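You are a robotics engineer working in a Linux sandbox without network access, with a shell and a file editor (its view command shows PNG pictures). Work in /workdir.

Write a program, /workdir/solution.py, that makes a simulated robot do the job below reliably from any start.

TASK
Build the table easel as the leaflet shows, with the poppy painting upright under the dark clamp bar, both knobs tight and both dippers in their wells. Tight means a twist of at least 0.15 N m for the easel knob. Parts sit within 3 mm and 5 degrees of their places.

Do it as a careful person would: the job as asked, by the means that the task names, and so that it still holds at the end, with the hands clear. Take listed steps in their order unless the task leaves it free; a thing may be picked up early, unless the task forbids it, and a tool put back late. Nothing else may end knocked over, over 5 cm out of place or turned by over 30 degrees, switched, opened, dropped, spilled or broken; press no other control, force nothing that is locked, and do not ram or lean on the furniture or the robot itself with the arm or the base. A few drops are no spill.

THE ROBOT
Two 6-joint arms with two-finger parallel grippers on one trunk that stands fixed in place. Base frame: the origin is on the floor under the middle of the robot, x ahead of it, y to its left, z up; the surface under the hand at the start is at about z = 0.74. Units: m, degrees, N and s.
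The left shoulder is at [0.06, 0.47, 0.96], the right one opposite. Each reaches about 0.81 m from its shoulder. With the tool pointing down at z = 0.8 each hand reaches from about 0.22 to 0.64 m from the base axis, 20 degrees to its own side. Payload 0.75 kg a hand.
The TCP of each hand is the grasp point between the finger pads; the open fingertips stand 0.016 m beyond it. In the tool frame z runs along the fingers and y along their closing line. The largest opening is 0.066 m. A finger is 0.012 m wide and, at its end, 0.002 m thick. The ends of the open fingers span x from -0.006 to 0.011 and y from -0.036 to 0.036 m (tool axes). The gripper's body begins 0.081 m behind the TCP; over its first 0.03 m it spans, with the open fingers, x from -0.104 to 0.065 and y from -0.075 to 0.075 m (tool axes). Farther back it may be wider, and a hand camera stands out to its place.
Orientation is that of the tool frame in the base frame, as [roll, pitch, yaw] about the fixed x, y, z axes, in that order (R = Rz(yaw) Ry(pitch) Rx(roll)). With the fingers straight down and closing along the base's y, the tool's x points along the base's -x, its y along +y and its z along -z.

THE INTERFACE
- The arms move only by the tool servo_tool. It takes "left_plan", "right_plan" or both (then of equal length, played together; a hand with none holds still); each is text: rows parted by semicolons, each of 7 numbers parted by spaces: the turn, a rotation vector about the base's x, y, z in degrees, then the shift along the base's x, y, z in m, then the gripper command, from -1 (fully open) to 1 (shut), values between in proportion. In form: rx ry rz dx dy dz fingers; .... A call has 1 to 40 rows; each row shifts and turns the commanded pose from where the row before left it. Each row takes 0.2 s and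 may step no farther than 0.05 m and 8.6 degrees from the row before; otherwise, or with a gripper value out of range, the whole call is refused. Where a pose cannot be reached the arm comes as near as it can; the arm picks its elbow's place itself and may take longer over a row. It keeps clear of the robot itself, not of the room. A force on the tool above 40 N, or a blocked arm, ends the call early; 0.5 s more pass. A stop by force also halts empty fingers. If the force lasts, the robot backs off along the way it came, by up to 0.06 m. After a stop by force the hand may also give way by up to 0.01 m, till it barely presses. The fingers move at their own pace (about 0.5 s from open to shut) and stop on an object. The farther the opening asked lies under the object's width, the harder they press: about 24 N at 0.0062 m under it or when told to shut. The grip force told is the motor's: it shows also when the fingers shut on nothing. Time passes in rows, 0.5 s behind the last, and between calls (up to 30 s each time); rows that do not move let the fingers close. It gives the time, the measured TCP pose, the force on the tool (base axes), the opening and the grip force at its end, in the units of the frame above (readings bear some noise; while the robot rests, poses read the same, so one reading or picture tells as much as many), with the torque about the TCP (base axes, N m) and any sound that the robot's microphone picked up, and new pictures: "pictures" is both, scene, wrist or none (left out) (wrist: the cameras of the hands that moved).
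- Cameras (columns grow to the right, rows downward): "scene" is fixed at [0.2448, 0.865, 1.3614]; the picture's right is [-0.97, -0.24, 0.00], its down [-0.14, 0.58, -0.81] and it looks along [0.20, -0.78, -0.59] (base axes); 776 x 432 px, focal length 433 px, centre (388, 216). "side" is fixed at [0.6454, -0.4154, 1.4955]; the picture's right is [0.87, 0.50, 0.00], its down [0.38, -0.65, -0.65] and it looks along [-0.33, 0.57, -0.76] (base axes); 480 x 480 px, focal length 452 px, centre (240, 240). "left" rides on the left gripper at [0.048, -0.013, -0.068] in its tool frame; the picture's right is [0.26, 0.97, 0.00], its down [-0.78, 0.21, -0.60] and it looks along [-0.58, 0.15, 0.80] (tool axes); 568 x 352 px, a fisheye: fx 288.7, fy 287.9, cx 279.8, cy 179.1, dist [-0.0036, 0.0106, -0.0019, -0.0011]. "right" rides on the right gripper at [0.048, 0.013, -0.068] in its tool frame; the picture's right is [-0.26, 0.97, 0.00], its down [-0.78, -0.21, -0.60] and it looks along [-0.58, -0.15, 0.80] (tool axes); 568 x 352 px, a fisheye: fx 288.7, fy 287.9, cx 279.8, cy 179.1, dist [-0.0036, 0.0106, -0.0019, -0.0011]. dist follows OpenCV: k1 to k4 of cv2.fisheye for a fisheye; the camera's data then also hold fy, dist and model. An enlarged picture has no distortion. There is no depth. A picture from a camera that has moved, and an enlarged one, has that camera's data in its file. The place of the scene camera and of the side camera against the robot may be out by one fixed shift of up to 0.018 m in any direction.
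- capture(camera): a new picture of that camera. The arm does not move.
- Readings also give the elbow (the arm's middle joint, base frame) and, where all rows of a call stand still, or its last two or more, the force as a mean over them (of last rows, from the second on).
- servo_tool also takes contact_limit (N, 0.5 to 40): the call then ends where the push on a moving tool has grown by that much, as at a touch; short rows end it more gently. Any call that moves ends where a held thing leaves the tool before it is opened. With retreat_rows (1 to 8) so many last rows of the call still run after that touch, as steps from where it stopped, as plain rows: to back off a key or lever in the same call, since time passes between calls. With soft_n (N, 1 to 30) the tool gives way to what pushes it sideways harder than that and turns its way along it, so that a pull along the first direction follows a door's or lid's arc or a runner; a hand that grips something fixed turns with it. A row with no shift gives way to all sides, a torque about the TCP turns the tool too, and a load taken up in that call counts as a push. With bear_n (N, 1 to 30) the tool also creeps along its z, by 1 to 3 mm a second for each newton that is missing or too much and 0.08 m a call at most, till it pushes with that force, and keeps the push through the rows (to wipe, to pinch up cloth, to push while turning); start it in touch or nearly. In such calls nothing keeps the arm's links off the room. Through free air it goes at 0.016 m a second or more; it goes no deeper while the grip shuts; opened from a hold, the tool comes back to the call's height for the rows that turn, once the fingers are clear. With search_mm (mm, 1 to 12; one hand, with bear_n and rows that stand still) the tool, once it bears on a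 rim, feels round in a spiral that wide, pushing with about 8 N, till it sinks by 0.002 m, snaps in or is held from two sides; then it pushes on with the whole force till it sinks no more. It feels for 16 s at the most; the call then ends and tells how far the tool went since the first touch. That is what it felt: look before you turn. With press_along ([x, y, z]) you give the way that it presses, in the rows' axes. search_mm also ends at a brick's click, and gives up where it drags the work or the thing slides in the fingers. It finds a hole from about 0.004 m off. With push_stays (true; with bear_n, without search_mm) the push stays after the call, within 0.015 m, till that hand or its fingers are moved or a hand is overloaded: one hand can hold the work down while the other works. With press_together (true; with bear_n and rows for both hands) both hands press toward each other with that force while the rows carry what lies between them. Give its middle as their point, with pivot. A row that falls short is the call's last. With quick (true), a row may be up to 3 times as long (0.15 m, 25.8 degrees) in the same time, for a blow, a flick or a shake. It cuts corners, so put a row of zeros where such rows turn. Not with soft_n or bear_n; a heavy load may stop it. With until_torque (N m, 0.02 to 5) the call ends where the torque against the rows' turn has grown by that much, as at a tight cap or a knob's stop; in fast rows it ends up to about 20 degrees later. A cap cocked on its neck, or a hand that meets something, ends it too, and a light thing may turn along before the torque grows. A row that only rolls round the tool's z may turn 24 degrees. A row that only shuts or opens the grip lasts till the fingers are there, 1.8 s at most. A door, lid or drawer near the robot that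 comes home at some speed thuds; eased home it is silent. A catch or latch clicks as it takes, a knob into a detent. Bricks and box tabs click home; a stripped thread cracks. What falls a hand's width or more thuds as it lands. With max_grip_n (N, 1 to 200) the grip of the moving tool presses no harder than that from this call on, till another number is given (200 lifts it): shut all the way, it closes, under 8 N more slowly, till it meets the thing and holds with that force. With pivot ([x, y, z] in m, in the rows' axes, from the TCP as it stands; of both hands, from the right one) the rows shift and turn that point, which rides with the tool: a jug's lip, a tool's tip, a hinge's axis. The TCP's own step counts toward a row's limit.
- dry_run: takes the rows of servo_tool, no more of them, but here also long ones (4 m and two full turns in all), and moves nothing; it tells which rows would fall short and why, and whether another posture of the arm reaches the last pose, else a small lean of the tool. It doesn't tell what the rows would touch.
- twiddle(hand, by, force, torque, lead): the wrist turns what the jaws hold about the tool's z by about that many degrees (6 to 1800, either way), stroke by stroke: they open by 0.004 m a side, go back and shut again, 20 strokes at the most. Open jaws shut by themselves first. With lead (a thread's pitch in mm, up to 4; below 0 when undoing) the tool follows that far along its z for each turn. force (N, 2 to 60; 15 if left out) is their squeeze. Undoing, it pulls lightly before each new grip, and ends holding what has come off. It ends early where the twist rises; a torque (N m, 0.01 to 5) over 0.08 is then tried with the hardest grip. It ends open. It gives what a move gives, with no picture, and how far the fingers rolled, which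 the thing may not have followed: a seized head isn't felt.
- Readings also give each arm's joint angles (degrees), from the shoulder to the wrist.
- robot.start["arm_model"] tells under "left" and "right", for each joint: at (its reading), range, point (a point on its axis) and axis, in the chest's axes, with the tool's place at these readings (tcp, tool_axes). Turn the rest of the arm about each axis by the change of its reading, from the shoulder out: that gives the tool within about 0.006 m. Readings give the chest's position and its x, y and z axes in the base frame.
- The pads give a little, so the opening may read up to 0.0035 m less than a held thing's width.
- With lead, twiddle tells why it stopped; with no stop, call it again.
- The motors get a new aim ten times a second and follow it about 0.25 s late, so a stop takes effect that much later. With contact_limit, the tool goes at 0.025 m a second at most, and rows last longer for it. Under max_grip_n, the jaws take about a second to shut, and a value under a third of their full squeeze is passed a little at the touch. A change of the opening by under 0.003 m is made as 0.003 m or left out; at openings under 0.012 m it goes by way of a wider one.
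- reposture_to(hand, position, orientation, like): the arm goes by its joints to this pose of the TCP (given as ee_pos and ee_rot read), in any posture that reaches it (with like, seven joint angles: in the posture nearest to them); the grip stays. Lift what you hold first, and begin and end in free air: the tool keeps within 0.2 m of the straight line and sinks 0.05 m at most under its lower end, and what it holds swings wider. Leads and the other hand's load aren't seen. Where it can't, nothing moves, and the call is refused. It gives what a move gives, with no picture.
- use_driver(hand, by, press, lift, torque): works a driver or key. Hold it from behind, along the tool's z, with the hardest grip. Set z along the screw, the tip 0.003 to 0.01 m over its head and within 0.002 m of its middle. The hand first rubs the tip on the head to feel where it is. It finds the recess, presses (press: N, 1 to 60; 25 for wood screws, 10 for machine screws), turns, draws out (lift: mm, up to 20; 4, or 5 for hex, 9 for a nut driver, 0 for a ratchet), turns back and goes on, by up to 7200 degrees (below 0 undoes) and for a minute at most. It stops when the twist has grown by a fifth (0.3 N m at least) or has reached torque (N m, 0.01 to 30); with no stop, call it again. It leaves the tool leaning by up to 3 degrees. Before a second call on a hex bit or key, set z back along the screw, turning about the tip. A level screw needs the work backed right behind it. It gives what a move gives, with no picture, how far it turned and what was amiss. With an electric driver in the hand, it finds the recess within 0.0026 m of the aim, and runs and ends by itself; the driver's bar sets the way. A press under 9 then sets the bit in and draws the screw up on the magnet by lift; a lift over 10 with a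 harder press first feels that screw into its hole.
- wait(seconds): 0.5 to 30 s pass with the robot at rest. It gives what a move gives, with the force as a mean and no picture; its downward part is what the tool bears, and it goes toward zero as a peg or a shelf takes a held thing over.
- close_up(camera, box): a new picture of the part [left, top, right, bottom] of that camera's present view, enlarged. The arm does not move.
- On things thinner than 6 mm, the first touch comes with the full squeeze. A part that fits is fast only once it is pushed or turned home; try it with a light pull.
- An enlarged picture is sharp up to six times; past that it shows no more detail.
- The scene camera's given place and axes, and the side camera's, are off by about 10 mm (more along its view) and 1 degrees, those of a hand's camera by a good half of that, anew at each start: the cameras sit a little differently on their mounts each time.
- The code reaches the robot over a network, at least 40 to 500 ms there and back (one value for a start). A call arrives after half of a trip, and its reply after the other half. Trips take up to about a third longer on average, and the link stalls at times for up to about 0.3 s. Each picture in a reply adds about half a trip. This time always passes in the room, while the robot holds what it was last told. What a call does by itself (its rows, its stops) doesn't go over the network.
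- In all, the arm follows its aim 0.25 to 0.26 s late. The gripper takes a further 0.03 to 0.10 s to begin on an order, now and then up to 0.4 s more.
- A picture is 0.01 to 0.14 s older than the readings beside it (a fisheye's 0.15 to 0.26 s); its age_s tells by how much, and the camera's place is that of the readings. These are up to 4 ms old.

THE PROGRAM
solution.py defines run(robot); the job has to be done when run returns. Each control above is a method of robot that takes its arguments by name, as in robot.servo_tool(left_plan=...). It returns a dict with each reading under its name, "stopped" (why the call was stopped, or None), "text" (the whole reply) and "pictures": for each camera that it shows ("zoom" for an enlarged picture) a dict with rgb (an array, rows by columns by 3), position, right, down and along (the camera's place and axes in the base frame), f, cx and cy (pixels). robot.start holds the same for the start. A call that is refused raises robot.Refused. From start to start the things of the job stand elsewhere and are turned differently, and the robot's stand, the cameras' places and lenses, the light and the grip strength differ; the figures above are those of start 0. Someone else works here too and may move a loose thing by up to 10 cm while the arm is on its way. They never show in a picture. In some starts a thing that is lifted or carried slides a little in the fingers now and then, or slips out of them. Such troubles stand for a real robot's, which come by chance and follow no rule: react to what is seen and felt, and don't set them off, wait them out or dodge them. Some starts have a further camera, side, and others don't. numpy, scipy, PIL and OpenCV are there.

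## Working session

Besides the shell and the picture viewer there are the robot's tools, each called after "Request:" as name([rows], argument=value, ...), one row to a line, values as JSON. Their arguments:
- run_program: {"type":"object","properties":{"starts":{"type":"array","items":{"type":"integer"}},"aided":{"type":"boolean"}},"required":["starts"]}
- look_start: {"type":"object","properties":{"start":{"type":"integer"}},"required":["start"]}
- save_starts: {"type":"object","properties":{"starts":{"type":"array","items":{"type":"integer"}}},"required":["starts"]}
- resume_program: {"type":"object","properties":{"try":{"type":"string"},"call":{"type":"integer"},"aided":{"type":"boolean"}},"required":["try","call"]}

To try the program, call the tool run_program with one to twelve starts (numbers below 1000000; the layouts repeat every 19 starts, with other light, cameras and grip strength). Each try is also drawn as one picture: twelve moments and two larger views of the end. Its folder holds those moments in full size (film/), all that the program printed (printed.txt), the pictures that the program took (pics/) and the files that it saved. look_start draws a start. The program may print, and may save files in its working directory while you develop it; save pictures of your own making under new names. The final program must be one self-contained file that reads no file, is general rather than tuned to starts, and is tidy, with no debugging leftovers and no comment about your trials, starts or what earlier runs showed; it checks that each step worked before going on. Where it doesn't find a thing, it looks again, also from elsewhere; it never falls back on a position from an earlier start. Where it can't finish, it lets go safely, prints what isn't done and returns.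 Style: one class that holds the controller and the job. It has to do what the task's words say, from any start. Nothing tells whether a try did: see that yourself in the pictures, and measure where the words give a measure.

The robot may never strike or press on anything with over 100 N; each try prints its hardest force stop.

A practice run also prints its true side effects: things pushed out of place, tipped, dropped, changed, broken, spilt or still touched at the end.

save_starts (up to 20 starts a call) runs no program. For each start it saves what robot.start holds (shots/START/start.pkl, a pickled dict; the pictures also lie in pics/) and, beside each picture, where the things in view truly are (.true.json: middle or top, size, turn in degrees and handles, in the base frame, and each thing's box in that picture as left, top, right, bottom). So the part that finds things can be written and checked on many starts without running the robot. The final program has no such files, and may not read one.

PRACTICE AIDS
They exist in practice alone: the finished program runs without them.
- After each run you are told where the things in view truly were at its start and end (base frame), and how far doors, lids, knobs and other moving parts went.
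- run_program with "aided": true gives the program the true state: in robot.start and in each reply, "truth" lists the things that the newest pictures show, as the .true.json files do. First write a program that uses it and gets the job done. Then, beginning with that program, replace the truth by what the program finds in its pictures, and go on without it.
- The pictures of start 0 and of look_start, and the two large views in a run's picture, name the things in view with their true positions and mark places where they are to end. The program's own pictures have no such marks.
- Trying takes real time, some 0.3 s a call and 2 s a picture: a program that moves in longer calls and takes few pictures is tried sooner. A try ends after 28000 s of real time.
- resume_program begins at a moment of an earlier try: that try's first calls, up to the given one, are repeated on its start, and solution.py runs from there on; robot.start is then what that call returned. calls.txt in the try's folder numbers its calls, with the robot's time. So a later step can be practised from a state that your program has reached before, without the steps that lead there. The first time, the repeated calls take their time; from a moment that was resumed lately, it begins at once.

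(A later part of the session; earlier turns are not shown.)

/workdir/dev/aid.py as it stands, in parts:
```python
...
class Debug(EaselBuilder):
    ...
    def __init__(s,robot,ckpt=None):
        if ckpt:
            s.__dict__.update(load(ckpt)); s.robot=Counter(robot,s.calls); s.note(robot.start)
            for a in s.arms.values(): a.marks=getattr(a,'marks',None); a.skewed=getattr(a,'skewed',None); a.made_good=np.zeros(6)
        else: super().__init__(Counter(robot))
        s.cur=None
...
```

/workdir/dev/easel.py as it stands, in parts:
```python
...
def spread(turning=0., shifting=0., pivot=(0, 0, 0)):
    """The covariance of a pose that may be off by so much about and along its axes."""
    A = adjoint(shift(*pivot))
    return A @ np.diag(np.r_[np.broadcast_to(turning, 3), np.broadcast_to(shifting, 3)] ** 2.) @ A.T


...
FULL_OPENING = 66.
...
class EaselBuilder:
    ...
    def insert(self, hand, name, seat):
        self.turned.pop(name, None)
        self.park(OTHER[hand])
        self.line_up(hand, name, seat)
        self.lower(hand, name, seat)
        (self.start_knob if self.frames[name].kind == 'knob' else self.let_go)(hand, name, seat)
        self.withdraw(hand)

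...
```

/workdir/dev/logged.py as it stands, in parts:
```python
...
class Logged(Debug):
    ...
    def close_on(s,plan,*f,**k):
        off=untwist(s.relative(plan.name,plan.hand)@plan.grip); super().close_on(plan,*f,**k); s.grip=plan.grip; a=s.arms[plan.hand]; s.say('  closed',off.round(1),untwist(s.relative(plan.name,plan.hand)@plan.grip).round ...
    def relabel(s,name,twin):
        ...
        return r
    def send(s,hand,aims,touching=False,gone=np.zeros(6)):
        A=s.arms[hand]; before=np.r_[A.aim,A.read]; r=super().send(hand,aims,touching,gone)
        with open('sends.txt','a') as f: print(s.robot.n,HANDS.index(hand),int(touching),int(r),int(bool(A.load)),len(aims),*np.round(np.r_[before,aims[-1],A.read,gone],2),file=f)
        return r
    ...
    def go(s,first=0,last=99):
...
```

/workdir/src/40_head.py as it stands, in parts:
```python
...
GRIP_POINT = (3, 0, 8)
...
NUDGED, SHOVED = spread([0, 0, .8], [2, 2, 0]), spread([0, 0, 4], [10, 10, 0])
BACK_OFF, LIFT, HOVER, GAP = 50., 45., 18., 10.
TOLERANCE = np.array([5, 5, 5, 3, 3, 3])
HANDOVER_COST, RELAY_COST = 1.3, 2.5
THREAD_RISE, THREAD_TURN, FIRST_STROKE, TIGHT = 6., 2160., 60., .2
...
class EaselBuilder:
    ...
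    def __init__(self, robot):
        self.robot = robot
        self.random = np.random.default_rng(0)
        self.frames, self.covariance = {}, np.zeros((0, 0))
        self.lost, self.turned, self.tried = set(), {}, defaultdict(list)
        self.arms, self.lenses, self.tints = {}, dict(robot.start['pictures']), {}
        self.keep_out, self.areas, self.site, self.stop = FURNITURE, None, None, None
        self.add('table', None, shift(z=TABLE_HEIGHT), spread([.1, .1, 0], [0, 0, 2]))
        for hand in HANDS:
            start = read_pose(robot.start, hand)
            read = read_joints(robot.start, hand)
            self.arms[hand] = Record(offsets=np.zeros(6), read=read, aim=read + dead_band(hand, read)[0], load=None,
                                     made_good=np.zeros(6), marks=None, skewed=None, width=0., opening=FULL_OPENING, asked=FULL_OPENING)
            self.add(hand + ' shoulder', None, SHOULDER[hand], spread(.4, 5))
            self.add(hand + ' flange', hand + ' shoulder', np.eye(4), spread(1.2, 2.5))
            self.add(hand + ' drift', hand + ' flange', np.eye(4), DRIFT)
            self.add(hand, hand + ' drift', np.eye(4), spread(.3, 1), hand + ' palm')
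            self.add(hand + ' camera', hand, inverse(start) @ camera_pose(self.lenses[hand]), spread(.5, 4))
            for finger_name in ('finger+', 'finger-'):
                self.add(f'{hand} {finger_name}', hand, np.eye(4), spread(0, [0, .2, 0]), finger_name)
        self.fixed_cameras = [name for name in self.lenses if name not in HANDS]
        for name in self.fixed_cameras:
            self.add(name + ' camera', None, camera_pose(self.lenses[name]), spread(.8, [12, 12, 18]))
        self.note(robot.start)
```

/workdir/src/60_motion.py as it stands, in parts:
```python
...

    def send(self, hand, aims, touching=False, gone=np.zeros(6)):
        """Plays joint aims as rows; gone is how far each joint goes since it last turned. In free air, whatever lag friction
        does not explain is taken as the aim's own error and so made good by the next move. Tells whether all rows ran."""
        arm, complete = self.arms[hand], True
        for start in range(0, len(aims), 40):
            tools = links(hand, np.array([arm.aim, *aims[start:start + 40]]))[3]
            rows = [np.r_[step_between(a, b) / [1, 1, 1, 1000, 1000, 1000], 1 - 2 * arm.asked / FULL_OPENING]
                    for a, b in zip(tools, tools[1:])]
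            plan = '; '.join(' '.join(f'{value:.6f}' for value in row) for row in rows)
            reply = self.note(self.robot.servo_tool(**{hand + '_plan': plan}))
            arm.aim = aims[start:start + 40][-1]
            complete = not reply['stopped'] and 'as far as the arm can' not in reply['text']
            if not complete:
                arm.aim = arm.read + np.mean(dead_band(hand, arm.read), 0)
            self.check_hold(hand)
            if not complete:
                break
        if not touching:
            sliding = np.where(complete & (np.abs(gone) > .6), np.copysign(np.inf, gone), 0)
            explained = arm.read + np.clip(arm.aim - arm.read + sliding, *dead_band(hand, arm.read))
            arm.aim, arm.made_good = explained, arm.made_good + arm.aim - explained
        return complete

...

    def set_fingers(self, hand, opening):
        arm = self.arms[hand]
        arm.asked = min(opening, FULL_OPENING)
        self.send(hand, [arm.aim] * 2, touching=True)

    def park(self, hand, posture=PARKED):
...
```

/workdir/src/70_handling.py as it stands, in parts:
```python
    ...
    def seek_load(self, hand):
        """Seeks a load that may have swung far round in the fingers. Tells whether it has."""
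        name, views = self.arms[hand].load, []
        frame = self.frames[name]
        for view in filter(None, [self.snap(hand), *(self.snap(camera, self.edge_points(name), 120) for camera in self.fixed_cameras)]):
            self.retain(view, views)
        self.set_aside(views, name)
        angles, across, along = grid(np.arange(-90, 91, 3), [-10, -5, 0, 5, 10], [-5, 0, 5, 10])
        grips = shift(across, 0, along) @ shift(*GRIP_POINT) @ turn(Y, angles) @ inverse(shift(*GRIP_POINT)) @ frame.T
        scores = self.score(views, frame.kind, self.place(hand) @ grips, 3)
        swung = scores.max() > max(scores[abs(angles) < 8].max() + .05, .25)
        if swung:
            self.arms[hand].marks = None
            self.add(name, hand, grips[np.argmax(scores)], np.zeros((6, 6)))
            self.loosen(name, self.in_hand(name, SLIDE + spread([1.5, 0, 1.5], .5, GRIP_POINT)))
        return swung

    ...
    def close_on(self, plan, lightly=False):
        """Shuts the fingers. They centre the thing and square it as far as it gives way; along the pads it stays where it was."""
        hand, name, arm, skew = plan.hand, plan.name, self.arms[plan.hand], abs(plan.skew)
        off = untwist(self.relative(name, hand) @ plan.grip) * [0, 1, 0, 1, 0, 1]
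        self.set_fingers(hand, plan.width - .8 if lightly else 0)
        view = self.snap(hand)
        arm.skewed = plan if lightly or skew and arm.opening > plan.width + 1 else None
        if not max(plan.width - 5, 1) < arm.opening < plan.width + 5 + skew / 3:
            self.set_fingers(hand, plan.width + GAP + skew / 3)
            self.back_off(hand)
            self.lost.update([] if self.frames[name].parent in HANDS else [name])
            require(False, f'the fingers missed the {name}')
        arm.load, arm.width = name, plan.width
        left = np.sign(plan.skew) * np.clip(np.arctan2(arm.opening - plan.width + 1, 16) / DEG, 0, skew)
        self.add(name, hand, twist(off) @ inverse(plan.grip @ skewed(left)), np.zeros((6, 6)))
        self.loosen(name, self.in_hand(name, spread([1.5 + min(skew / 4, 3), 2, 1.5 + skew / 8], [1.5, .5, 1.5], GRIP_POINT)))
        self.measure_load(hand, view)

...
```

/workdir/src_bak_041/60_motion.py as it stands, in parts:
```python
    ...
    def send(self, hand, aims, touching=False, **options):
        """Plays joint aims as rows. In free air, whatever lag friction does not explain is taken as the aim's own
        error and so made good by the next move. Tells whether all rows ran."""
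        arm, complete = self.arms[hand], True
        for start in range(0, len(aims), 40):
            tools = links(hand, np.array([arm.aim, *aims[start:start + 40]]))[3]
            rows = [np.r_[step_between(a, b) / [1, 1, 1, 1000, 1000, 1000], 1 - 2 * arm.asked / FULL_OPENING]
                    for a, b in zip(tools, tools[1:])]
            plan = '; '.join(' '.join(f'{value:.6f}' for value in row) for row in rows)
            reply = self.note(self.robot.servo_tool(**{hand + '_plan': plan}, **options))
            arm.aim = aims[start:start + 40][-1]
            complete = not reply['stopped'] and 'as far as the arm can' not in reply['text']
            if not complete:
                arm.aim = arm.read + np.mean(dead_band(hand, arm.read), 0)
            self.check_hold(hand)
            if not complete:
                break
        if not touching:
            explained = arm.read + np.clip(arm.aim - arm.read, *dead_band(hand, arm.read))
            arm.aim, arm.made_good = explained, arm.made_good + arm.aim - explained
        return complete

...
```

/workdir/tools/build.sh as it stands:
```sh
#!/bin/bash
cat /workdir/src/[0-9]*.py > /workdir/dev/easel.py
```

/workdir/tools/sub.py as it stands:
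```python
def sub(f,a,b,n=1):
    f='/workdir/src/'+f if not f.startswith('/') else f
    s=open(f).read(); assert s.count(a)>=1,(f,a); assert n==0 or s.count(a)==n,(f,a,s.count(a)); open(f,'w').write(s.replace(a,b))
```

```bash
cd /workdir; cp -r src src_bak_053; python3 - <<'E'
import sys; sys.path.insert(0,'tools')
from sub import sub
sub('60_motion.py',"def send(self, hand, aims, touching=False, gone=np.zeros(6)):","def send(self, hand, aims, touching=False, gone=np.zeros(6), **options):")
sub('60_motion.py',"self.robot.servo_tool(**{hand + '_plan': plan}))","self.robot.servo_tool(**{hand + '_plan': plan}, **options))")
sub('60_motion.py','''    def set_fingers(self, hand, opening):
        arm = self.arms[hand]
        arm.asked = min(opening, FULL_OPENING)
        self.send(hand, [arm.aim] * 2, touching=True)
''','''    def set_fingers(self, hand, opening, force=FULL_GRIP):
        arm = self.arms[hand]
        options = {} if force == arm.force else {'max_grip_n': force}
        arm.asked, arm.force = min(opening, FULL_OPENING), force
        self.send(hand, [arm.aim] * (2 if force == FULL_GRIP else 8), touching=True, **options)
''')
sub('40_head.py',"BACK_OFF, LIFT, HOVER, GAP = 50., 45., 18., 10.\n","BACK_OFF, LIFT, HOVER, GAP = 50., 45., 18., 10.\nLIGHT_GRIP, FULL_GRIP = 4, 200\n")
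sub('40_head.py',"made_good=np.zeros(6), marks=None, skewed=None, width=0., opening=FULL_OPENING, asked=FULL_OPENING)",
"made_good=np.zeros(6), marks=None, skewed=None, width=0.,\n                                     opening=FULL_OPENING, asked=FULL_OPENING, force=FULL_GRIP)")
sub('70_handling.py',"self.set_fingers(hand, plan.width - .8 if lightly else 0)","self.set_fingers(hand, 0, LIGHT_GRIP if lightly else FULL_GRIP)")
sub('70_handling.py',"skew and arm.opening > plan.width + 1 else None","skew and arm.opening > plan.width - .4 else None")
sub('70_handling.py',"np.arctan2(arm.opening - plan.width + 1, 16)","np.arctan2(arm.opening - plan.width + .9, 12)")
sub('70_handling.py',"spread([1.5 + min(skew / 4, 3), 2, 1.5 + skew / 8], [1.5, .5, 1.5], GRIP_POINT)","spread([1.5 + min(skew / 4, 3) * bool(arm.skewed), 2, 1.5 + skew / 8], [1.5, .5, 1.5], GRIP_POINT)")
sub('70_handling.py',"+ .05, .25)","+ .05, .33)")
E
sed -i 's/def send(s,hand,aims,touching=False,gone=np.zeros(6)):/def send(s,hand,aims,touching=False,gone=np.zeros(6),**k):/; s/r=super().send(hand,aims,touching,gone)/r=super().send(hand,aims,touching,gone,**k)/' dev/logged.py
sed -i "s/a.made_good=np.zeros(6)$/a.made_good=np.zeros(6); a.force=getattr(a,'force',200)/" dev/aid.py
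sed -i "s/'%.1f'%a.opening,'marks'/'%.1f'%a.opening,s.reply[plan.hand+'_grasp_force'],'marks'/" dev/logged.py
tools/build.sh; grep -n "== s[89]\|== s10" runs/053_start90/log.txt runs/053_start78/log.txt; awk '/STEP 9/,/STEP 10/' runs/053_start90/log.txt | head -30 | cut -c1-170
cat > solution.py <<'E'
import sys; sys.path.insert(0,'/workdir/dev')
from logged import *
class T(Logged):
    attempts=2
    def checkpoint(s,tag): pass
def run(robot):
    T(robot,'/workdir/runs/053_start90/ck_s8.pk').go(9,9)
E
```

```text
runs/053_start90/log.txt:121:== s8 call 311 t=599 cpu=189
runs/053_start90/log.txt:176:== s9 call 585 t=972 cpu=231
runs/053_start78/log.txt:120:== s8 call 310 t=617 cpu=220
runs/053_start78/log.txt:164:== s9 call 529 t=932 cpu=245
runs/053_start78/log.txt:275:== s10 call 846 t=1391 cpu=268
[311] STEP 9 fitting the painting
[311] pick painting right skew 22 merit 0.68 [ 26.   0. 156.] [-0.77 -0.   -0.64]
[326]   closed [-22.1  -0.2   0.3  -1.4  -3.5   0.9] [-18.5  -0.4  -2.1  -1.5  -3.    1.5] 9.4 marks 24
[334]   closed [-18.5  -0.4  -2.1  -1.5  -3.    1.5] [-12.7   3.3  -1.4  -0.7  -2.    2.5] 6.3 marks 21
[334]   load meas [-12.7   3.3  -1.4  -0.7  -2.    2.5] blur 1.3 6.3
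[342]   closed [-12.7   3.3  -1.4  -0.7  -2.    2.5] [-11.1   5.8   0.7  -2.   -1.1   3.5] 4.9 marks 18
[342]   load meas [-11.1   5.8   0.7  -2.   -1.1   3.5] blur 2.3 4.9
[349]   load lostmeas [-11.1   5.8   0.7  -2.   -1.1   3.5] blur 10.5 3.1
[355]    seek load False 0.33 near 0.33 [0. 0. 0. 0. 0. 0.]
[355] handover right [ -5.   0. 145.] [ 0.34 -0.   -0.94]
[368]    seek load True 0.28 near 0.22 [ -0. -63.   0.  -1.   0.  12.]
[372]   load meas [ -9.6 -55.8  -6.2  -9.3  -1.5  13.8] blur 3.3 3.1
[373]       no travel left [  4. -25.  93.   1.  91.  -0.] [ 73.  60.  11. -38. 144. 149.] [ 30. -15.]
Setback: the left arm found no clear way
[381]    seek load False 0.30 near 0.25 [ 0.  0.  0. -0.  0.  0.]
[387]    unregistered scene 387
[393] search ['right board', 'clamp bar', 'dipper 1', 'dipper 2']
[393]    found right board 0.48  [ 588. -215.  760.] up [0. 0. 1.] yaw -109 6
[393]    found clamp bar 0.54  [ 602. -214.  772.] up [0. 0. 1.] yaw 73 6
[393]    found dipper 1 0.61  [ 493. -133.  768.] up [0. 0. 1.] yaw 111 6
[393]    found dipper 2 0.42  [ 463. -218.  768.] up [0. 0. 1.] yaw 83 6
[400] searched; lost set()
[400] handover right [-101.   -0.   98.] [ 0.77  0.   -0.64]
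[413]    seek load False 0.22 near 0.19 [ 0.  0.  0. -0. -0.  0.]
[413]   load meas [ -9.5 -55.8  -6.2  -9.6  -1.6  13.7] blur 11.6 3.1
Setback: the painting is not where it was seen
[428]    seek load False 0.24 near 0.16 [ 0.  0.  0. -0. -0.  0.]
[440] search []
[440] searched; lost set()
[440] handover right [-101.   -0.   98.] [ 0.77  0.   -0.64]
```

Request:
resume_program(try="053_start90", call=311)

```text
start 90: the program ran to its end; ended at 788 s after 84 calls; force stops 0; side effects: none; picture: runs/054_start90/film.png
truly, at the start (base frame, m): easel base middle [0.563, 0.055, 0.773], turned -94.0 degrees; easel post middle [0.544, 0.403, 0.773], turned -85.0 degrees; water dipper middle [0.452, -0.141, 0.769], turned -96.0 degrees; easel post middle [0.548, 0.353, 0.773], turned -85.0 degrees; water dipper middle [0.443, -0.231, 0.769], turned -96.0 degrees; easel ledge middle [0.52, -0.193, 0.776], turned -96.0 degrees; poppy painting middle [0.696, -0.211, 0.824], turned -96.0 degrees; easel clamp bar middle [0.578, -0.194, 0.771], turned 86.0 degrees; easel head rail middle [0.553, 0.293, 0.772], turned 5.0 degrees; easel knob middle [0.554, 0.23, 0.758], turned 115.0 degrees; easel knob middle [0.668, 0.235, 0.758], turned -85.0 degrees; easel parts board middle [0.562, -0.197, 0.759], turned -96.0 degrees; easel parts board middle [0.551, 0.313, 0.752], turned -85.0 degrees
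truly, at the end (base frame, m): easel base middle [0.467, 0.058, 0.773], turned 0.0 degrees; easel post middle [0.391, 0.087, 0.896], turned -179.0 degrees; water dipper middle [0.464, -0.129, 0.769], turned -99.0 degrees; easel post middle [0.542, 0.089, 0.896], turned -90.0 degrees; water dipper middle [0.449, -0.217, 0.769], turned -99.0 degrees; easel ledge middle [0.467, 0.065, 0.815], turned 0.0 degrees; poppy painting middle [0.702, -0.22, 0.824], turned -99.0 degrees; easel clamp bar middle [0.587, -0.189, 0.771], turned 82.0 degrees; easel head rail middle [0.553, 0.293, 0.772], turned 5.0 degrees; easel knob middle [0.554, 0.23, 0.758], turned 115.0 degrees; easel knob middle [0.668, 0.235, 0.758], turned -85.0 degrees
the painting slipped out of the fingers | the painting slipped out of the fingers | NOT DONE fitting the painting
```

```bash
cd /workdir; cut -c1-200 runs/054_start90/log.txt; ls runs/054_start90/*.jpg | head -40
```

```text
[311] STEP 9 fitting the painting
[311] pick painting right skew 22 merit 0.68 [ 26.   0. 156.] [-0.77 -0.   -0.64]
[327]   closed [-22.2  -0.    0.1  -0.7  -3.8   0.7] [-19.7  -0.5  -3.3  -0.1  -3.2   1.2] 10.1 11.7 marks 24
  !! call 328 servo_tool stopped in row 8 (right hand): the held thing left the tool; the commanded pose is now the measured one []
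Setback: the painting slipped out of the fingers
[338]    unregistered scene 338
[344] search ['right board', 'painting']
[344]    found painting 0.68  [ 696. -214.  824.] up [ 0. -0.  1.] yaw -97 6
[360]    found right board 0.54  [ 563. -197.  760.] up [0. 0. 1.] yaw -97 10
[374] searched; lost set()
[374] pick painting right skew 22 merit 0.42 [ 26.   0. 156.] [-0.77 -0.   -0.64]
[392]   closed [-22.1  -0.4   0.   -0.4  -4.4  -0.1] [-19.   -0.4  -3.3   0.6  -3.2  -0.1] 9.9 11.6 marks 25
  !! call 394 servo_tool stopped in row 1 (right hand): the held thing left the tool; the commanded pose is now the measured one []
Setback: the painting slipped out of the fingers
NOT DONE fitting the painting
runs/054_start90/v0315_right.jpg
runs/054_start90/v0318_right.jpg
runs/054_start90/v0323_right.jpg
runs/054_start90/v0325_scene.jpg
runs/054_start90/v0327_side.jpg
runs/054_start90/v0334_scene.jpg
runs/054_start90/v0336_scene.jpg
runs/054_start90/v0338_scene.jpg
runs/054_start90/v0340_side.jpg
runs/054_start90/v0342_side.jpg
runs/054_start90/v0344_side.jpg
runs/054_start90/v0347_left.jpg
runs/054_start90/v0351_left.jpg
runs/054_start90/v0355_right.jpg
runs/054_start90/v0358_right.jpg
runs/054_start90/v0363_left.jpg
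runs/054_start90/v0366_left.jpg
runs/054_start90/v0370_right.jpg
runs/054_start90/v0373_right.jpg
runs/054_start90/v0378_right.jpg
runs/054_start90/v0383_right.jpg
runs/054_start90/v0388_right.jpg
runs/054_start90/v0390_scene.jpg
runs/054_start90/v0392_side.jpg
```

```bash
cd /workdir; cat src/65_planning.py; cat dev/far2.py
```

```text
    # ------------------------------------------------------------ planning grips

    def scenery(self, but=()):
        """Everything but the arms, their loads and the named things."""
        return self.obstacles([*but, *(name for hand in HANDS for name in self.own_frames(hand))])

    def reach_for(self, hand, tools):
        """How easily the arm makes each run of tool poses (first axis): at most 1, and 0 if it can't."""
        q, margin = self.postures(hand, tools)
        return np.sqrt(np.clip(np.minimum(margin.min(0), 70 - np.abs(np.diff(q, axis=0)).max((0, -1))) / 40, 0, 1))

    def room_for(self, hand, tools, openings, fixed, wanted=True):
        """How freely the open gripper passes through each run of tool poses: at most 1, and 0 if it can't."""
        room, openings = np.zeros(tools.shape[1:-2]), np.minimum(openings, FULL_OPENING)
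        for opening in np.unique(openings):
            chosen = np.broadcast_to(wanted & (openings == opening), room.shape).copy()
            room[chosen] = 1
            for run in tools:
                if chosen.any():
                    gaps = clearance(carried(run[chosen], self.hand_solids(hand, opening)), fixed, 7.)
                    room[chosen] = np.clip((gaps - 1.5) / 5.5, 0, room[chosen])
                    chosen &= room > 0
        return room

    @staticmethod
    def runs(tools, *lifts):
        """The poses that the tool passes as it comes to each of these, and as it moves on by each lift."""
        return np.array([tools @ shift(z=-BACK_OFF), tools @ shift(z=-BACK_OFF / 2), tools, *(shift(*lift) @ tools for lift in lifts)])

    def seat_runs(self, kind, seat, grips):
        part = PARTS[kind]
        return self.runs(seat @ part.twins[:, None] @ grips, *np.outer([.25, .6, 1], (part.entry + HOVER) * seat[:3, 2]))

    @staticmethod
    def merit(reach, room):
        return np.where((reach > 0) & (room > 0), reach + room / 2, -np.inf)

    def rate(self, hand, tools, openings, fixed):
        """The merit of each run of tool poses: at most 1.5, and minus infinity if it can't be made."""
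        reach = self.reach_for(hand, tools)
        room = self.room_for(hand, tools, openings, fixed, reach > 0)
        if room.any():
            forearms = self.arm_solids(hand, self.postures(hand, tools[::2, room > 0])[0])[:, :, -1].swapaxes(0, 1)
            room[room > 0] *= ramp(clearance(forearms, fixed), 10, 30)
        return self.merit(reach, room)

    def rate_taking(self, hand, name, gone=(), place=None):
        """The merit of each skew, twin and grip for taking a thing up. Ways that were tried before count less."""
        kind, place = self.frames[name].kind, self.place(name) if place is None else place
        part, fixed = PARTS[kind], np.r_[self.scenery([name, *gone]), carried(place, MODELS[kind].solids)]
        tools = place @ part.twins[:, None] @ part.poses
        worn = sum(.6 * np.exp(-np.linalg.norm(tails(tools) - tail, axis=-1) / 50) for tail in self.tried[name, hand])
        merits = np.full((len(SKEWS),) + tools.shape[:2], -np.inf)
        for merit, skew in zip(merits, SKEWS):
            able = part.skews >= abs(skew)
            if able.any():
                runs = self.runs(tools[:, able] @ skewed(skew), LIFT * Z)
                merit[:, able] = self.rate(hand, runs, part.widths[able] + GAP + abs(skew) / 3, fixed) - abs(skew) / 40
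        return merits - worn

    def strokes(self, hand, name, seat, grips):
        """How far the hand can turn a knob on its stud clockwise, starting from each twin with each grip."""
        part = PARTS['knob']
        tools = seat @ part.twins[:, None] @ grips
        q = self.postures(hand, tools)[0]
        usable = self.rate(hand, np.array([tools, shift(*THREAD_RISE * seat[:3, 2]) @ tools]), part.widths[0] + GAP, self.scenery([name])) > .9
        linked = usable & np.roll(usable, 1, 0) & (np.abs(q - np.roll(q, 1, 0)).max(-1) < 45)
        return AROUND[1] * np.cumprod([np.roll(linked, k, 0) for k in range(14)], 0).sum(0)

    def plan_strokes(self, name, seat):
        """The hand, the grip and the angles with which a knob is best screwed down."""
        part, plans = PARTS['knob'], []
        for hand in HANDS:
            strokes = self.strokes(hand, name, seat, part.poses)
            middles = (AROUND[:, None] - strokes // 2) // AROUND[1] % len(AROUND)
            entries = self.rate(hand, self.runs(seat @ part.twins[:, None] @ part.poses), part.widths + GAP, self.scenery([name]))
            merit = np.take_along_axis(entries, middles, 0) / 3 - 2 * part.costs - 150 / np.maximum(strokes, 1)
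            twin, grip = np.unravel_index(np.argmax(merit), merit.shape)
            plans.append(Record(hand=hand, grip=part.twins[twin] @ part.poses[grip], stroke=strokes[twin, grip], merit=merit[twin, grip],
                                middle=-((AROUND[twin] - AROUND[middles[twin, grip]]) % 360)))
        best = max(plans, key=lambda plan: plan.merit)
        return best if best.merit > -9 else None

    def rate_seating(self, hand, name, seat, grips, widths):
        """The merit of each twin and grip for bringing a thing down into a seat, given in the world."""
        kind = self.frames[name].kind
        seat = seat @ THREAD_START if kind == 'knob' else seat
        merit = self.rate(hand, self.seat_runs(kind, seat, grips), widths + GAP, self.scenery([name]))
        if kind == 'knob':
            strokes = self.strokes(hand, name, seat, grips)
            return np.where(strokes >= FIRST_STROKE, merit - 40 / np.maximum(strokes, 1), -np.inf)
        return merit

    def rate_grips(self, hand, name, seat):
        part = PARTS[self.frames[name].kind]
        return self.rate_seating(hand, name, seat, part.poses, part.widths).max(0) - part.costs

    def rate_sites(self, sites):
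        """The merit of building the rest with the base at each of these poses."""
        built = np.r_[MODELS['base'].solids, FLOOR]
        total, gone = np.zeros(len(sites)), []
        for kind, seats in SEATS.items():
            part, names, merits = PARTS[kind], self.named(kind, ['table']), []
            takes = [{hand: self.rate_taking(hand, name, gone).max((0, 1)) for hand in HANDS} for name in names]
            bodies = carried(seats, MODELS[kind].solids)
            for k, seat in enumerate(seats):
                tools, puts = self.seat_runs(kind, seat, part.poses), {}
                for hand in HANDS:
                    room = self.room_for(hand, tools, part.widths + GAP, np.concatenate([built, *np.delete(bodies, k, 0)]))
                    reach = np.zeros((len(sites),) + room.shape)
                    reach[:, room > 0] = [self.reach_for(hand, site @ tools[[0, 2, -1]][:, room > 0]) for site in sites]
                    puts[hand] = np.sort(self.merit(reach, room), 1)[:, -6 if kind == 'knob' else -1] - part.costs
                merits.append([np.max([np.maximum(np.minimum(puts[hand], take[hand] + .3), puts[hand] - HANDOVER_COST * (
                    1 if len(part.twins) < 6 and take[OTHER[hand]].max() > -np.inf else 2.5)).max(1) for hand in HANDS], 0) for take in takes])
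            merits = np.maximum(merits, -10)
            total += np.maximum(np.trace(merits), np.trace(merits[::-1]))
            built, gone = np.concatenate([built, *bodies]), gone + names
        return total

    def plan_handover(self, giver, name, grip, width, wanted):
        """Where the giver should hold out a thing and how the other hand should take it, best first.
        Wanted is the merit of each grip for what the taker has to do next."""
        taker, part, body = OTHER[giver], PARTS[self.frames[name].kind], MODELS[self.frames[name].kind].solids
        tools = self.runs(part.twins[:, None] @ part.poses)
        giving = np.concatenate([body, *carried(self.runs(grip), self.hand_solids(giver, min(width + GAP, FULL_OPENING)))])
        room = self.room_for(taker, tools, part.widths + GAP, giving, wanted > -np.inf)
        twins, grips = np.nonzero(room > .6)
        count, fixed = 1500, self.scenery([name])
        tilts = self.random.uniform(0, 45, count) * self.random.integers(0, 2, count)
        places = (shift(*self.random.uniform([230, -260, 850], [540, 260, 1150], (count, 3)).T) @ turn(Z, self.random.uniform(0, 360, count))
                  @ turn(X, tilts) @ turn(Z, self.random.uniform(0, 360, count)) @ shift(*-body.mean((0, 1))))
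        usable = np.flatnonzero(self.reach_for(giver, self.runs(places @ grip)) > .6)
        usable = usable[clearance(np.concatenate([carried(places[usable], giving), self.arm_solids(
            giver, self.postures(giver, places[usable] @ grip)[0])[:, 1:]], 1), fixed) > 25]
        if not len(usable) or not len(grips):
            return
        reach = self.reach_for(taker, places[usable, None] @ tools[::2, None, twins, grips])
        merit = np.where(reach > .6, reach / 2 + wanted[grips] - tilts[usable, None] / 90, -np.inf)
        for _ in range(40):
            m, g = np.unravel_index(np.argmax(merit), merit.shape)
            if merit[m, g] == -np.inf:
                return
            place, run = places[usable[m]], places[usable[m]] @ tools[:, twins[g], grips[g]]
            arms = self.arm_solids(taker, self.postures(taker, run)[0])[:, 1:], self.arm_solids(giver, self.postures(giver, place @ grip)[0])
            hands = carried(run, self.hand_solids(taker, FULL_OPENING)), carried(place, giving)
            if min(clearance(hands[0], np.r_[fixed, arms[1]]).min(), clearance(arms[0], np.r_[fixed, arms[1], hands[1]]).min()) > 20:
                yield Record(name=name, hand=taker, skew=0, grip=tools[2, twins[g], grips[g]], width=part.widths[grips[g]],
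                             place=place, merit=merit[m, g])
                merit[:, g] = -np.inf
            merit[m] = -np.inf

    def plan_passing(self, giver, name, grip, width, puts):
        """The next handover on the way to a grip that can seat the thing: to the other hand, or there and back."""
        taker, part = OTHER[giver], PARTS[self.frames[name].kind]
        plan = next(self.plan_handover(giver, name, grip, width, puts[taker]), None)
        if plan is None and puts[giver].max() > -np.inf:
            outward = np.linalg.norm(tails(part.poses) - tails(grip), axis=1) / 150 - part.costs
            for there in islice(self.plan_handover(giver, name, grip, width, outward), 6):
                back = next(self.plan_handover(taker, name, there.grip, there.width, puts[giver]), None)
                if back:
                    there.merit = back.merit - HANDOVER_COST
                    return there
        return plan

    def plan_standing(self, hand, name, grip, width, tilts, count=400):
        """Free poses in which the hand can leave a thing, and their merits. Best is a board, far from other parts."""
        body, fixed = MODELS[self.frames[name].kind], self.scenery([name])
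        stances = tilts[self.random.integers(len(tilts), size=count)] @ shift(*-body.middle)
        x, y, yaw = self.random.uniform([-1, -1, 0], [1, 1, 360], (count, 3)).T
        stances = shift(z=-carried(stances, body.solids)[..., 2].min((1, 2))) @ turn(Z, yaw) @ stances
        places = np.concatenate([self.place(board) @ shift(100 * x, 135 * y, BOARD_TOP) @ stances for board in BOARDS]
                                + [self.bench() @ shift(150 * x, 135 * y) @ stances])
        places = places[clearance(carried(shift(z=12) @ places, body.solids), fixed) > 9]
        eases = self.rate(hand, self.runs(shift(z=2.5) @ places @ grip, LIFT * Z), width + GAP, fixed)
        places, eases = places[eases > .3], eases[eases > .3]
        parts = np.concatenate([self.solids(other) for other in self.things() if other != name and other not in BOARDS])
        aside = np.abs(apply(inverse(self.bench()), places[:, :3, 3])[:, 0])
        return places, eases + clearance(carried(places, body.solids), parts, 50.) / 50 + ramp(aside, 140, 200) - 2

    def plan_relay(self, giver, name, grip, width, puts):
        """Where to stand a thing so that it can be taken anew with a grip that can seat it."""
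        kind = self.frames[name].kind
        part, rests, relays = PARTS[kind], LOOKS[kind].rests[:None if kind == 'knob' else 1], []
        places, eases = self.plan_standing(giver, name, grip, width, np.concatenate(rests[:, None] @ part.twins))
        if kind == 'painting' or not len(places):
            return None
        eases += places[:, 2, :3] @ rests[0, 2, :3] - 1
        places, eases = places[np.argsort(-eases)[:80]], -np.sort(-eases)[:80]
        tools = self.runs(places[:, None, None] @ part.twins[::len(part.twins) // 12 + 1, None] @ part.poses)[::2]
        hopes = eases + np.max([(self.merit(self.reach_for(hand, tools), 1) + puts[hand]).max((1, 2)) for hand in HANDS], 0)
        for k in np.argsort(-hopes)[:6]:
            again = max((self.rate_taking(hand, name, place=places[k]) + puts[hand]).max() for hand in HANDS)
            relays.append(Record(place=places[k], merit=again + eases[k] - 2))
        best = max(relays, key=lambda relay: relay.merit)
        return best if best.merit > -np.inf else None

    def ways_to_take(self, names, puts):
        """The best way to take one of the things straight to its goal, and some easy ways that are unlike each other."""
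        part, ways, unlike = PARTS[self.frames[names[0]].kind], [], []
        for name, hand in product(names, HANDS):
            takes = self.rate_taking(hand, name) + self.random.uniform(0, .1, len(part.costs))
            for g in np.flatnonzero(takes.max((0, 1)) > -np.inf):
                skew, twin = np.unravel_index(np.argmax(takes[..., g]), takes.shape[:2])
                ways.append(Record(name=name, hand=hand, skew=SKEWS[skew], grip=part.twins[twin] @ part.poses[g], width=part.widths[g],
                                   ease=takes[skew, twin, g] - part.costs[g] / 2, merit=takes[skew, twin, g] + puts[hand][g]))
        best = max(ways, key=lambda way: way.merit, default=None)
        while ways and len(unlike) < 8:
            gaps = [min([200] + [np.linalg.norm(tails(way.grip) - tails(other.grip)) for other in unlike]) for way in ways]
            unlike.append(ways.pop(np.argmax([way.ease + gap / 200 for way, gap in zip(ways, gaps)])))
        return best, unlike

    def plan_detour(self, ways, detour, cost, puts):
        """The best of some ways to take a thing, where its grip has to be changed on the way, or None."""
        plans = [(way, detour(way.hand, way.name, way.grip, way.width, puts)) for way in ways]
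        return max((Record(**{**vars(way), 'merit': way.ease + plan.merit - .5 - cost}) for way, plan in plans if plan),
                   key=lambda way: way.merit, default=None)

    def plan_fetch(self, names, seat):
        """Which of the things to take for a seat, with which hand and how."""
        puts = {hand: self.rate_grips(hand, names[0], seat) for hand in HANDS}
        best, ways = self.ways_to_take(names, puts)
        if best is None or max(merits.max() for merits in puts.values()) == -np.inf:
            return None
        for detour, cost, count in ((self.plan_passing, HANDOVER_COST, 8), (self.plan_relay, RELAY_COST, 4)):
            if best.merit < 3 - 2 * cost:
                best = max(best, self.plan_detour(ways[:count], detour, cost, puts) or best, key=lambda way: way.merit)
        return best if best.merit > -np.inf else None

from site3 import *
from multiprocessing import Pool
def one(f):
    b=off(f); k=int(f.split('start')[1].split('/')[0]); b.say=lambda *a:None
    t=time.time(); site=b.choose_site(); best=max(b.merits); out=[]; pf=b.plan_fetch
    def g(names,seat):
        p=pf(names,seat); out.append('%s %s'%(names[0][:2],'%s%.1f'%(p.hand[0],p.merit)+(' sk%d %s'%(p.skew,p.grip[:3,3].round()) if names[0][:2] in('pa','cl') else '') if p else 'NONE')); return p
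    b.plan_fetch=g; b.rehearsing=True; b.rehearse(site,-999)
    return '%d L%d %s %.0f %.1f (%.0fs) %s'%(k,k%19,site[:2,3].round(),heading(site[:3,0]),best,time.time()-t,' '.join(out))
if __name__=='__main__':
    fs=sorted(glob.glob('../runs/044_*/ck_s4.pk')+[f for k in (42,45,46,47,48,50,52,56) for f in glob.glob('../runs/033_start%d/ck_s4.pk'%k)],key=lambda f:int(f.split('start')[1].split('/')[0])%19)
    for r in Pool(int(sys.argv[1])).imap(one,fs): print(r,flush=True)
```

```bash
cd /workdir; cp src_bak_053/60_motion.py src_bak_053/40_head.py src/; python3 - <<'E'
import sys; sys.path.insert(0,'tools')
from sub import sub
sub('70_handling.py',"self.set_fingers(hand, 0, LIGHT_GRIP if lightly else FULL_GRIP)","self.set_fingers(hand, plan.width - .8 if lightly else 0)")
E
tools/build.sh; diff src/70_handling.py src_bak_053/70_handling.py
```

```text
53c53
<         swung = scores.max() > max(scores[abs(angles) < 8].max() + .05, .33)
---
>         swung = scores.max() > max(scores[abs(angles) < 8].max() + .05, .25)
85c85
<         arm.skewed = plan if lightly or skew and arm.opening > plan.width - .4 else None
---
>         arm.skewed = plan if lightly or skew and arm.opening > plan.width + 1 else None
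92c92
<         left = np.sign(plan.skew) * np.clip(np.arctan2(arm.opening - plan.width + .9, 12) / DEG, 0, skew)
---
>         left = np.sign(plan.skew) * np.clip(np.arctan2(arm.opening - plan.width + 1, 16) / DEG, 0, skew)
94c94
<         self.loosen(name, self.in_hand(name, spread([1.5 + min(skew / 4, 3) * bool(arm.skewed), 2, 1.5 + skew / 8], [1.5, .5, 1.5], GRIP_POINT)))
---
>         self.loosen(name, self.in_hand(name, spread([1.5 + min(skew / 4, 3), 2, 1.5 + skew / 8], [1.5, .5, 1.5], GRIP_POINT)))
```

Request:
resume_program(try="053_start90", call=311)

```text
start 90: the program ran to its end; ended at 824 s after 158 calls; force stops 0; side effects: none; picture: runs/055_start90/film.png
truly, at the start (base frame, m): easel base middle [0.563, 0.055, 0.773], turned -94.0 degrees; easel post middle [0.544, 0.403, 0.773], turned -85.0 degrees; water dipper middle [0.452, -0.141, 0.769], turned -96.0 degrees; easel post middle [0.548, 0.353, 0.773], turned -85.0 degrees; water dipper middle [0.443, -0.231, 0.769], turned -96.0 degrees; easel ledge middle [0.52, -0.193, 0.776], turned -96.0 degrees; poppy painting middle [0.696, -0.211, 0.824], turned -96.0 degrees; easel clamp bar middle [0.578, -0.194, 0.771], turned 86.0 degrees; easel head rail middle [0.553, 0.293, 0.772], turned 5.0 degrees; easel knob middle [0.554, 0.23, 0.758], turned 115.0 degrees; easel knob middle [0.668, 0.235, 0.758], turned -85.0 degrees; easel parts board middle [0.562, -0.197, 0.759], turned -96.0 degrees; easel parts board middle [0.551, 0.313, 0.752], turned -85.0 degrees
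truly, at the end (base frame, m): easel base middle [0.467, 0.058, 0.773], turned 0.0 degrees; easel post middle [0.392, 0.087, 0.896], turned -180.0 degrees; water dipper middle [0.486, -0.136, 0.769], turned -106.0 degrees; easel post middle [0.542, 0.089, 0.896], turned -90.0 degrees; water dipper middle [0.461, -0.222, 0.769], turned -106.0 degrees; easel ledge middle [0.467, 0.065, 0.815], turned 0.0 degrees; poppy painting middle [0.468, 0.076, 0.893], turned 0.0 degrees; easel clamp bar middle [0.602, -0.21, 0.771], turned 75.0 degrees; easel head rail middle [0.553, 0.293, 0.772], turned 5.0 degrees; easel knob middle [0.554, 0.23, 0.758], turned 115.0 degrees; easel knob middle [0.668, 0.235, 0.758], turned -85.0 degrees
ALL DONE
```

```bash
cd /workdir; cut -c1-200 runs/055_start90/log.txt
```

```text
[311] STEP 9 fitting the painting
[311] pick painting right skew 22 merit 0.68 [ 26.   0. 156.] [-0.77 -0.   -0.64]
[324]       settle right True 6 made good 9.7 [-0.3 -0.1  0.3  0.8  1.6  1.3]
[331]   closed [-21.7   0.1  -0.3  -0.9  -5.3  -0.6] [-16.9  -0.4  -2.   -0.8  -3.   -1. ] 8.5 19.7 marks 24
[339]   closed [-16.9  -0.4  -2.   -0.8  -3.   -1. ] [-12.    1.   -1.6  -0.1  -2.1  -0.2] 5.8 20.2 marks 23
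[339]   load meas [-12.    1.   -1.6  -0.1  -2.1  -0.2] blur 2.2 5.8
[347]   closed [-12.    1.   -1.6  -0.1  -2.1  -0.2] [-3.8  4.2 -2.2 -0.9 -0.2 -0.4] 3.1 32.7 marks 20
[347]   load meas [-3.8  4.2 -2.2 -0.9 -0.2 -0.4] blur 1.4 3.1
[355]   closed [-3.8  4.2 -2.2 -0.9 -0.2 -0.4] [ 0.6  3.7 -1.7 -2.   0.2 -0.8] 3.1 32.9 marks None
[355]   load meas [ 0.6  3.7 -1.7 -2.   0.2 -0.8] blur 3.3 3.1
[361]    seek load False 0.61 near 0.61 [ 0.  0.  0. -0. -0. -0.]
[361] handover right [ -5.   0. 145.] [ 0.34 -0.   -0.94]
[368]   load meas [-1.9 -1.1 -3.4  1.4 -0.4  0.8] blur 4.0 3.1
[389]   closed [ 0.1  0.1  0.3  0.1 -0.3 -0.1] [ 1.2 -2.8 -1.7 -5.1  0.3  0.1] 3.2 33.6 marks None
[398]   load meas [  0.9   1.7  -2.1 -11.5   0.5  -2.4] blur 2.4 3.1
[408]   load meas [ 1.5  6.9  1.   0.6 -0.8  3.1] blur 2.5 3.1
[415]   load meas [ 0.1  7.4  0.1  1.1 -0.1  3.3] blur 1.6 3.1
[418]   inspect True [0.33 0.23 0.36 0.47 0.63 0.46]
[421]   inspect True [0.32 0.22 0.34 0.38 0.47 0.41]
[428]   load meas [0.1 7.4 0.  1.  0.  3.7] blur 1.4 3.1
[453]       came 32 [ 0.2 -0.1 -0.1  0.3  0.7  0.1]
[454]       slid 8 [-0.2 -0.1 -0.1  0.3 -1.   1.3] [0.7, -0.9, 2.8]
[455]       slid -1 [-0.2 -0.1 -0.   1.7 -1.4  1.6] [1.9, -0.9, 4.2]
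[461]   load meas [ 0.1  7.2 -0.   0.9  0.   3.7] blur 1.7 3.1
[461]   lowered [-0.3  0.   0.   1.6 -1.6  0.1] [0.3, 0.2, 6.1]
[468]   inspect True [0.54 0.3  0.43 0.55 0.49 0.56]
[468]   seated True [-0.3  0.1  0.2  1.5 -0.   0.7]
ALL DONE
```

```bash
cd /workdir; for k in 100 103; do echo "--- $k"; awk '/STEP 14/,/ALL DONE/' runs/053_start$k/log.txt | cut -c1-150 | head -48; done
```

```text
--- 100
[1056] STEP 14 fitting the dipper
[1056] pick dipper 2 right skew 0 merit 2.67 [-1. -0. 38.] [ 0.43  0.25 -0.87]
[1068]   closed [ 0.3 -0.5 -0.1  0.5 -0.1 -1.4] [ 0.5 -1.8 -0.2  0.7  0.2 -3.5] 40.3 marks 43
[1071]   load kept [ 0.5 -1.8 -0.2  0.7  0.2 -3.5] blur 1.0 40.3
[1075]   load kept [ 0.5 -1.8 -0.2  0.7  0.2 -3.5] blur 1.1 40.3
[1077]   load kept [ 0.5 -1.8 -0.2  0.7  0.2 -3.5] blur 1.2 40.3
[1080]   inspect False [0.67 0.66 1.76 1.11 0.97 0.63]
[1083]   inspect False [0.67 0.66 1.75 0.98 0.88 0.63]
[1086]   inspect False [0.67 0.66 1.74 0.93 0.84 0.63]
[1089]   inspect False [0.67 0.66 1.74 0.91 0.82 0.63]
[1092]   inspect False [0.67 0.66 1.74 0.9  0.81 0.63]
[1096]   inspect False [0.67 0.66 1.74 0.85 0.79 0.63]
Setback: the dipper 2 and its place could not be seen together
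[1103]    seek load False 0.35 near 0.32 [ 0.  0.  0. -0.  0. -0.]
[1115] search []
[1115] searched; lost set()
[1119]   load kept [ 0.5 -1.8 -0.2  0.7  0.2 -3.5] blur 1.2 40.3
[1121]   load kept [ 0.5 -1.8 -0.2  0.7  0.2 -3.5] blur 1.3 40.3
[1124]   inspect False [0.78 0.76 1.87 0.85 0.77 0.67]
[1127]   inspect False [0.78 0.76 1.87 0.85 0.77 0.67]
[1130]   inspect False [0.78 0.76 1.87 0.85 0.77 0.67]
[1133]   inspect False [0.78 0.76 1.87 0.85 0.76 0.67]
[1136]   inspect False [0.78 0.76 1.87 0.85 0.76 0.67]
[1139]   inspect False [0.78 0.76 1.87 0.85 0.76 0.67]
Setback: the dipper 2 and its place could not be seen together
[1145]    seek load False 0.34 near 0.32 [ 0.  0.  0. -0.  0. -0.]
[1157] search []
[1157] searched; lost set()
[1161]   load kept [ 0.5 -1.8 -0.2  0.7  0.2 -3.5] blur 1.4 40.3
[1163]   load kept [ 0.5 -1.8 -0.2  0.7  0.2 -3.5] blur 1.5 40.3
[1166]   inspect True [0.79 0.65 1.99 0.39 0.68 0.29]
[1169]   inspect False [0.79 0.65 1.99 0.39 0.68 0.29]
[1172]   inspect False [0.79 0.65 1.99 0.39 0.68 0.29]
[1175]   inspect True [0.65 0.49 1.99 0.34 0.51 0.24]
[1178]       settle dipper 2 True 3 made good 9.5 [-0.1  0.4 -0.   0.2  1.4  1.7]
[1180]   load kept [ 0.5 -2.1 -0.4  0.2  0.  -2.5] blur 1.1 40.3
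[1185]       came 10 [-0.1 -0.1 -0.  -0.1 -0.4 -0.6]
[1186]       slid 10 [ 0.5 -0.3 -0.  -0.1  0.7  1.1] [0.1, 0.3, 1.0]
[1187]       slid 4 [ 0.2 -0.2  0.1 -1.1 -0.7  0.7] [-2.7, -4.9, 3.0]
[1189]   load kept [ 0.5 -2.1 -0.4  0.2  0.  -2.5] blur 1.2 40.3
[1190]       slid -1 [ 0.1 -0.1  0.1 -0.7 -0.6  0.5] [-3.0, -4.2, 3.0]
[1192]   load kept [ 0.5 -2.1 -0.4  0.2  0.  -2.5] blur 1.2 40.3
[1193]       slid -3 [ 0.1 -0.1  0.1 -0.4 -0.5  2.5] [-2.8, -4.2, 5.5]
[1193]   lowered [ 0.1 -0.1  0.1 -0.4 -0.5 -0.5] [-2.8, -4.2, 5.5]
[1200]   inspect False [0.7 0.5 0.5 0.4 0.5 2. ]
[1203]   inspect True [0.57 0.43 0.5  0.31 0.38 1.55]
[1206]   inspect True [0.53 0.4  0.5  0.28 0.36 1.09]
[1209]   inspect True [0.45 0.37 0.5  0.26 0.31 0.33]
--- 103
[842] STEP 14 fitting the dipper
[842] pick dipper 1 right skew 0 merit 2.78 [-5. -1. 36.] [ 0.33  0.09 -0.94]
[854]   closed [-0.   0.   0.2  0.8 -0.1  1.5] [ 0.4 -0.2  0.2  0.3  0.4  1.1] 41.1 marks 24
[857]   load kept [ 0.4 -0.2  0.2  0.3  0.4  1.1] blur 2.2 41.1
[860]   load kept [ 0.4 -0.2  0.2  0.3  0.4  1.1] blur 2.6 41.1
[865]   load MOVED [ 0.4 -1.1  0.2  0.3  0.3  0.2] blur 3.9 41.1
[867]   load kept [ 0.4 -1.1  0.2  0.3  0.3  0.2] blur 4.1 41.1
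[870]   inspect True [0.47 0.48 2.01 0.81 0.45 0.4 ]
[873]   inspect True [0.34 0.34 2.   0.37 0.27 0.32]
[875]   load kept [ 0.2 -0.2  0.1  0.5  0.2  0.1] blur 1.2 41.1
[880]       came 7 [ 0.1  0.3  0.2  0.  -0.4 -1.2]
[881]       slid 10 [ 0.1 -0.1  0.   0.8 -0.1  0.8] [2.7, 2.3, 1.3]
[882]       slid 4 [-0.   0.1 -0.1 -0.6 -0.3 -3.3] [-0.5, -2.3, 2.0]
[884]   load kept [ 0.2 -0.2  0.1  0.5  0.2  0.1] blur 1.6 41.1
[885]       slid -1 [-0.1  0.1  0.1 -0.8  0.3  0.6] [-4.5, -4.9, 6.8]
[887]   load kept [ 0.2 -0.2  0.1  0.5  0.2  0.1] blur 1.9 41.1
[888]       slid -3 [-0.  -0.2 -0.   0.6  0.4  2.8] [-2.2, -2.1, 5.6]
[888]   lowered [-0.  -0.2 -0.   0.6  0.4 -0.2] [-2.2, -2.1, 5.6]
[895]   inspect True [0.81 0.75 2.06 2.05 0.82 0.89]
[898]   inspect True [0.66 0.64 2.06 0.6  0.48 0.45]
[898]   seated True [ 0.9 -2.9  0.   1.4  0.1 -2.1]
== s14 call 898 t=1733 cpu=186
[898] STEP 15 fitting the dipper
[898] pick dipper 2 right skew 0 merit 2.91 [-3. -1. 37.] [ 0. -0. -1.]
[910]   closed [-0.  -0.2  0.1  0.6  0.6 -0.5] [-1.  -0.9  0.   1.6  0.2 -1.6] 40.9 marks 42
[913]   load kept [-1.  -0.9  0.   1.6  0.2 -1.6] blur 1.0 40.9
[918]   load kept [-1.  -0.9  0.   1.6  0.2 -1.6] blur 1.0 40.9
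[920]   load kept [-1.  -0.9  0.   1.6  0.2 -1.6] blur 1.1 40.9
[923]   inspect True [0.43 0.44 1.74 0.54 0.36 0.55]
[926]   inspect False [0.43 0.44 1.74 0.54 0.36 0.55]
[929]   inspect True [0.37 0.37 1.74 0.43 0.24 0.5 ]
[931]   load kept [-0.3 -0.3  0.   1.6  0.3 -1.9] blur 1.0 40.9
[936]       came 7 [-0.1  0.1 -0.1 -0.1  0.5 -0. ]
[937]       slid 10 [ 0.  -0.4 -0.2  1.3  0.1 -0.7] [2.2, 2.0, 4.9]
[938]       slid 4 [ 0.3 -0.5 -0.2  1.7  0.1  5.2] [-10.6, -15.3, 10.2]
[945]       wiggled 7 [ 0.1 -0.3 -0.4  0.9 -0.4  7.2]
[947]   load MOVED [-0.6  3.7  0.1  0.1  0.3 -1.8] blur 1.2 40.9
[948]       slid -1 [ 0.3 -0.4 -0.1  1.4 -0.1  9.4] [-9.7, -16.2, 12.5]
[950]   load kept [-0.6  3.7  0.1  0.1  0.3 -1.8] blur 1.3 40.9
[951]       slid 2 [-0.1 -0.1  0.3 -0.2 -0.8  3.6] [-4.1, -6.8, 10.1]
[952]       slid -3 [ 0.  -0.2  0.4  1.2 -0.2  8.6] [-11.1, -16.9, 13.8]
[953]       slid 30 [ 0.   0.2 -0.1 -0.2  0.5 -4.2] [0.5, -1.3, -3.1]
[953]   lowered [ 0.   0.2 -0.1 -0.2  0.5 25.8] [0.5, -1.3, -3.1]
Setback: the dipper 2 caught on its way down
[957]    seek load True 0.57 near 0.47 [ -0.  27.   0. -13.  -0.   7.]
[969] search []
[969] searched; lost set()
[974]   load meas [ -0.1  34.8   0.1 -11.3   0.4   6.5] blur 0.9 40.7
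```

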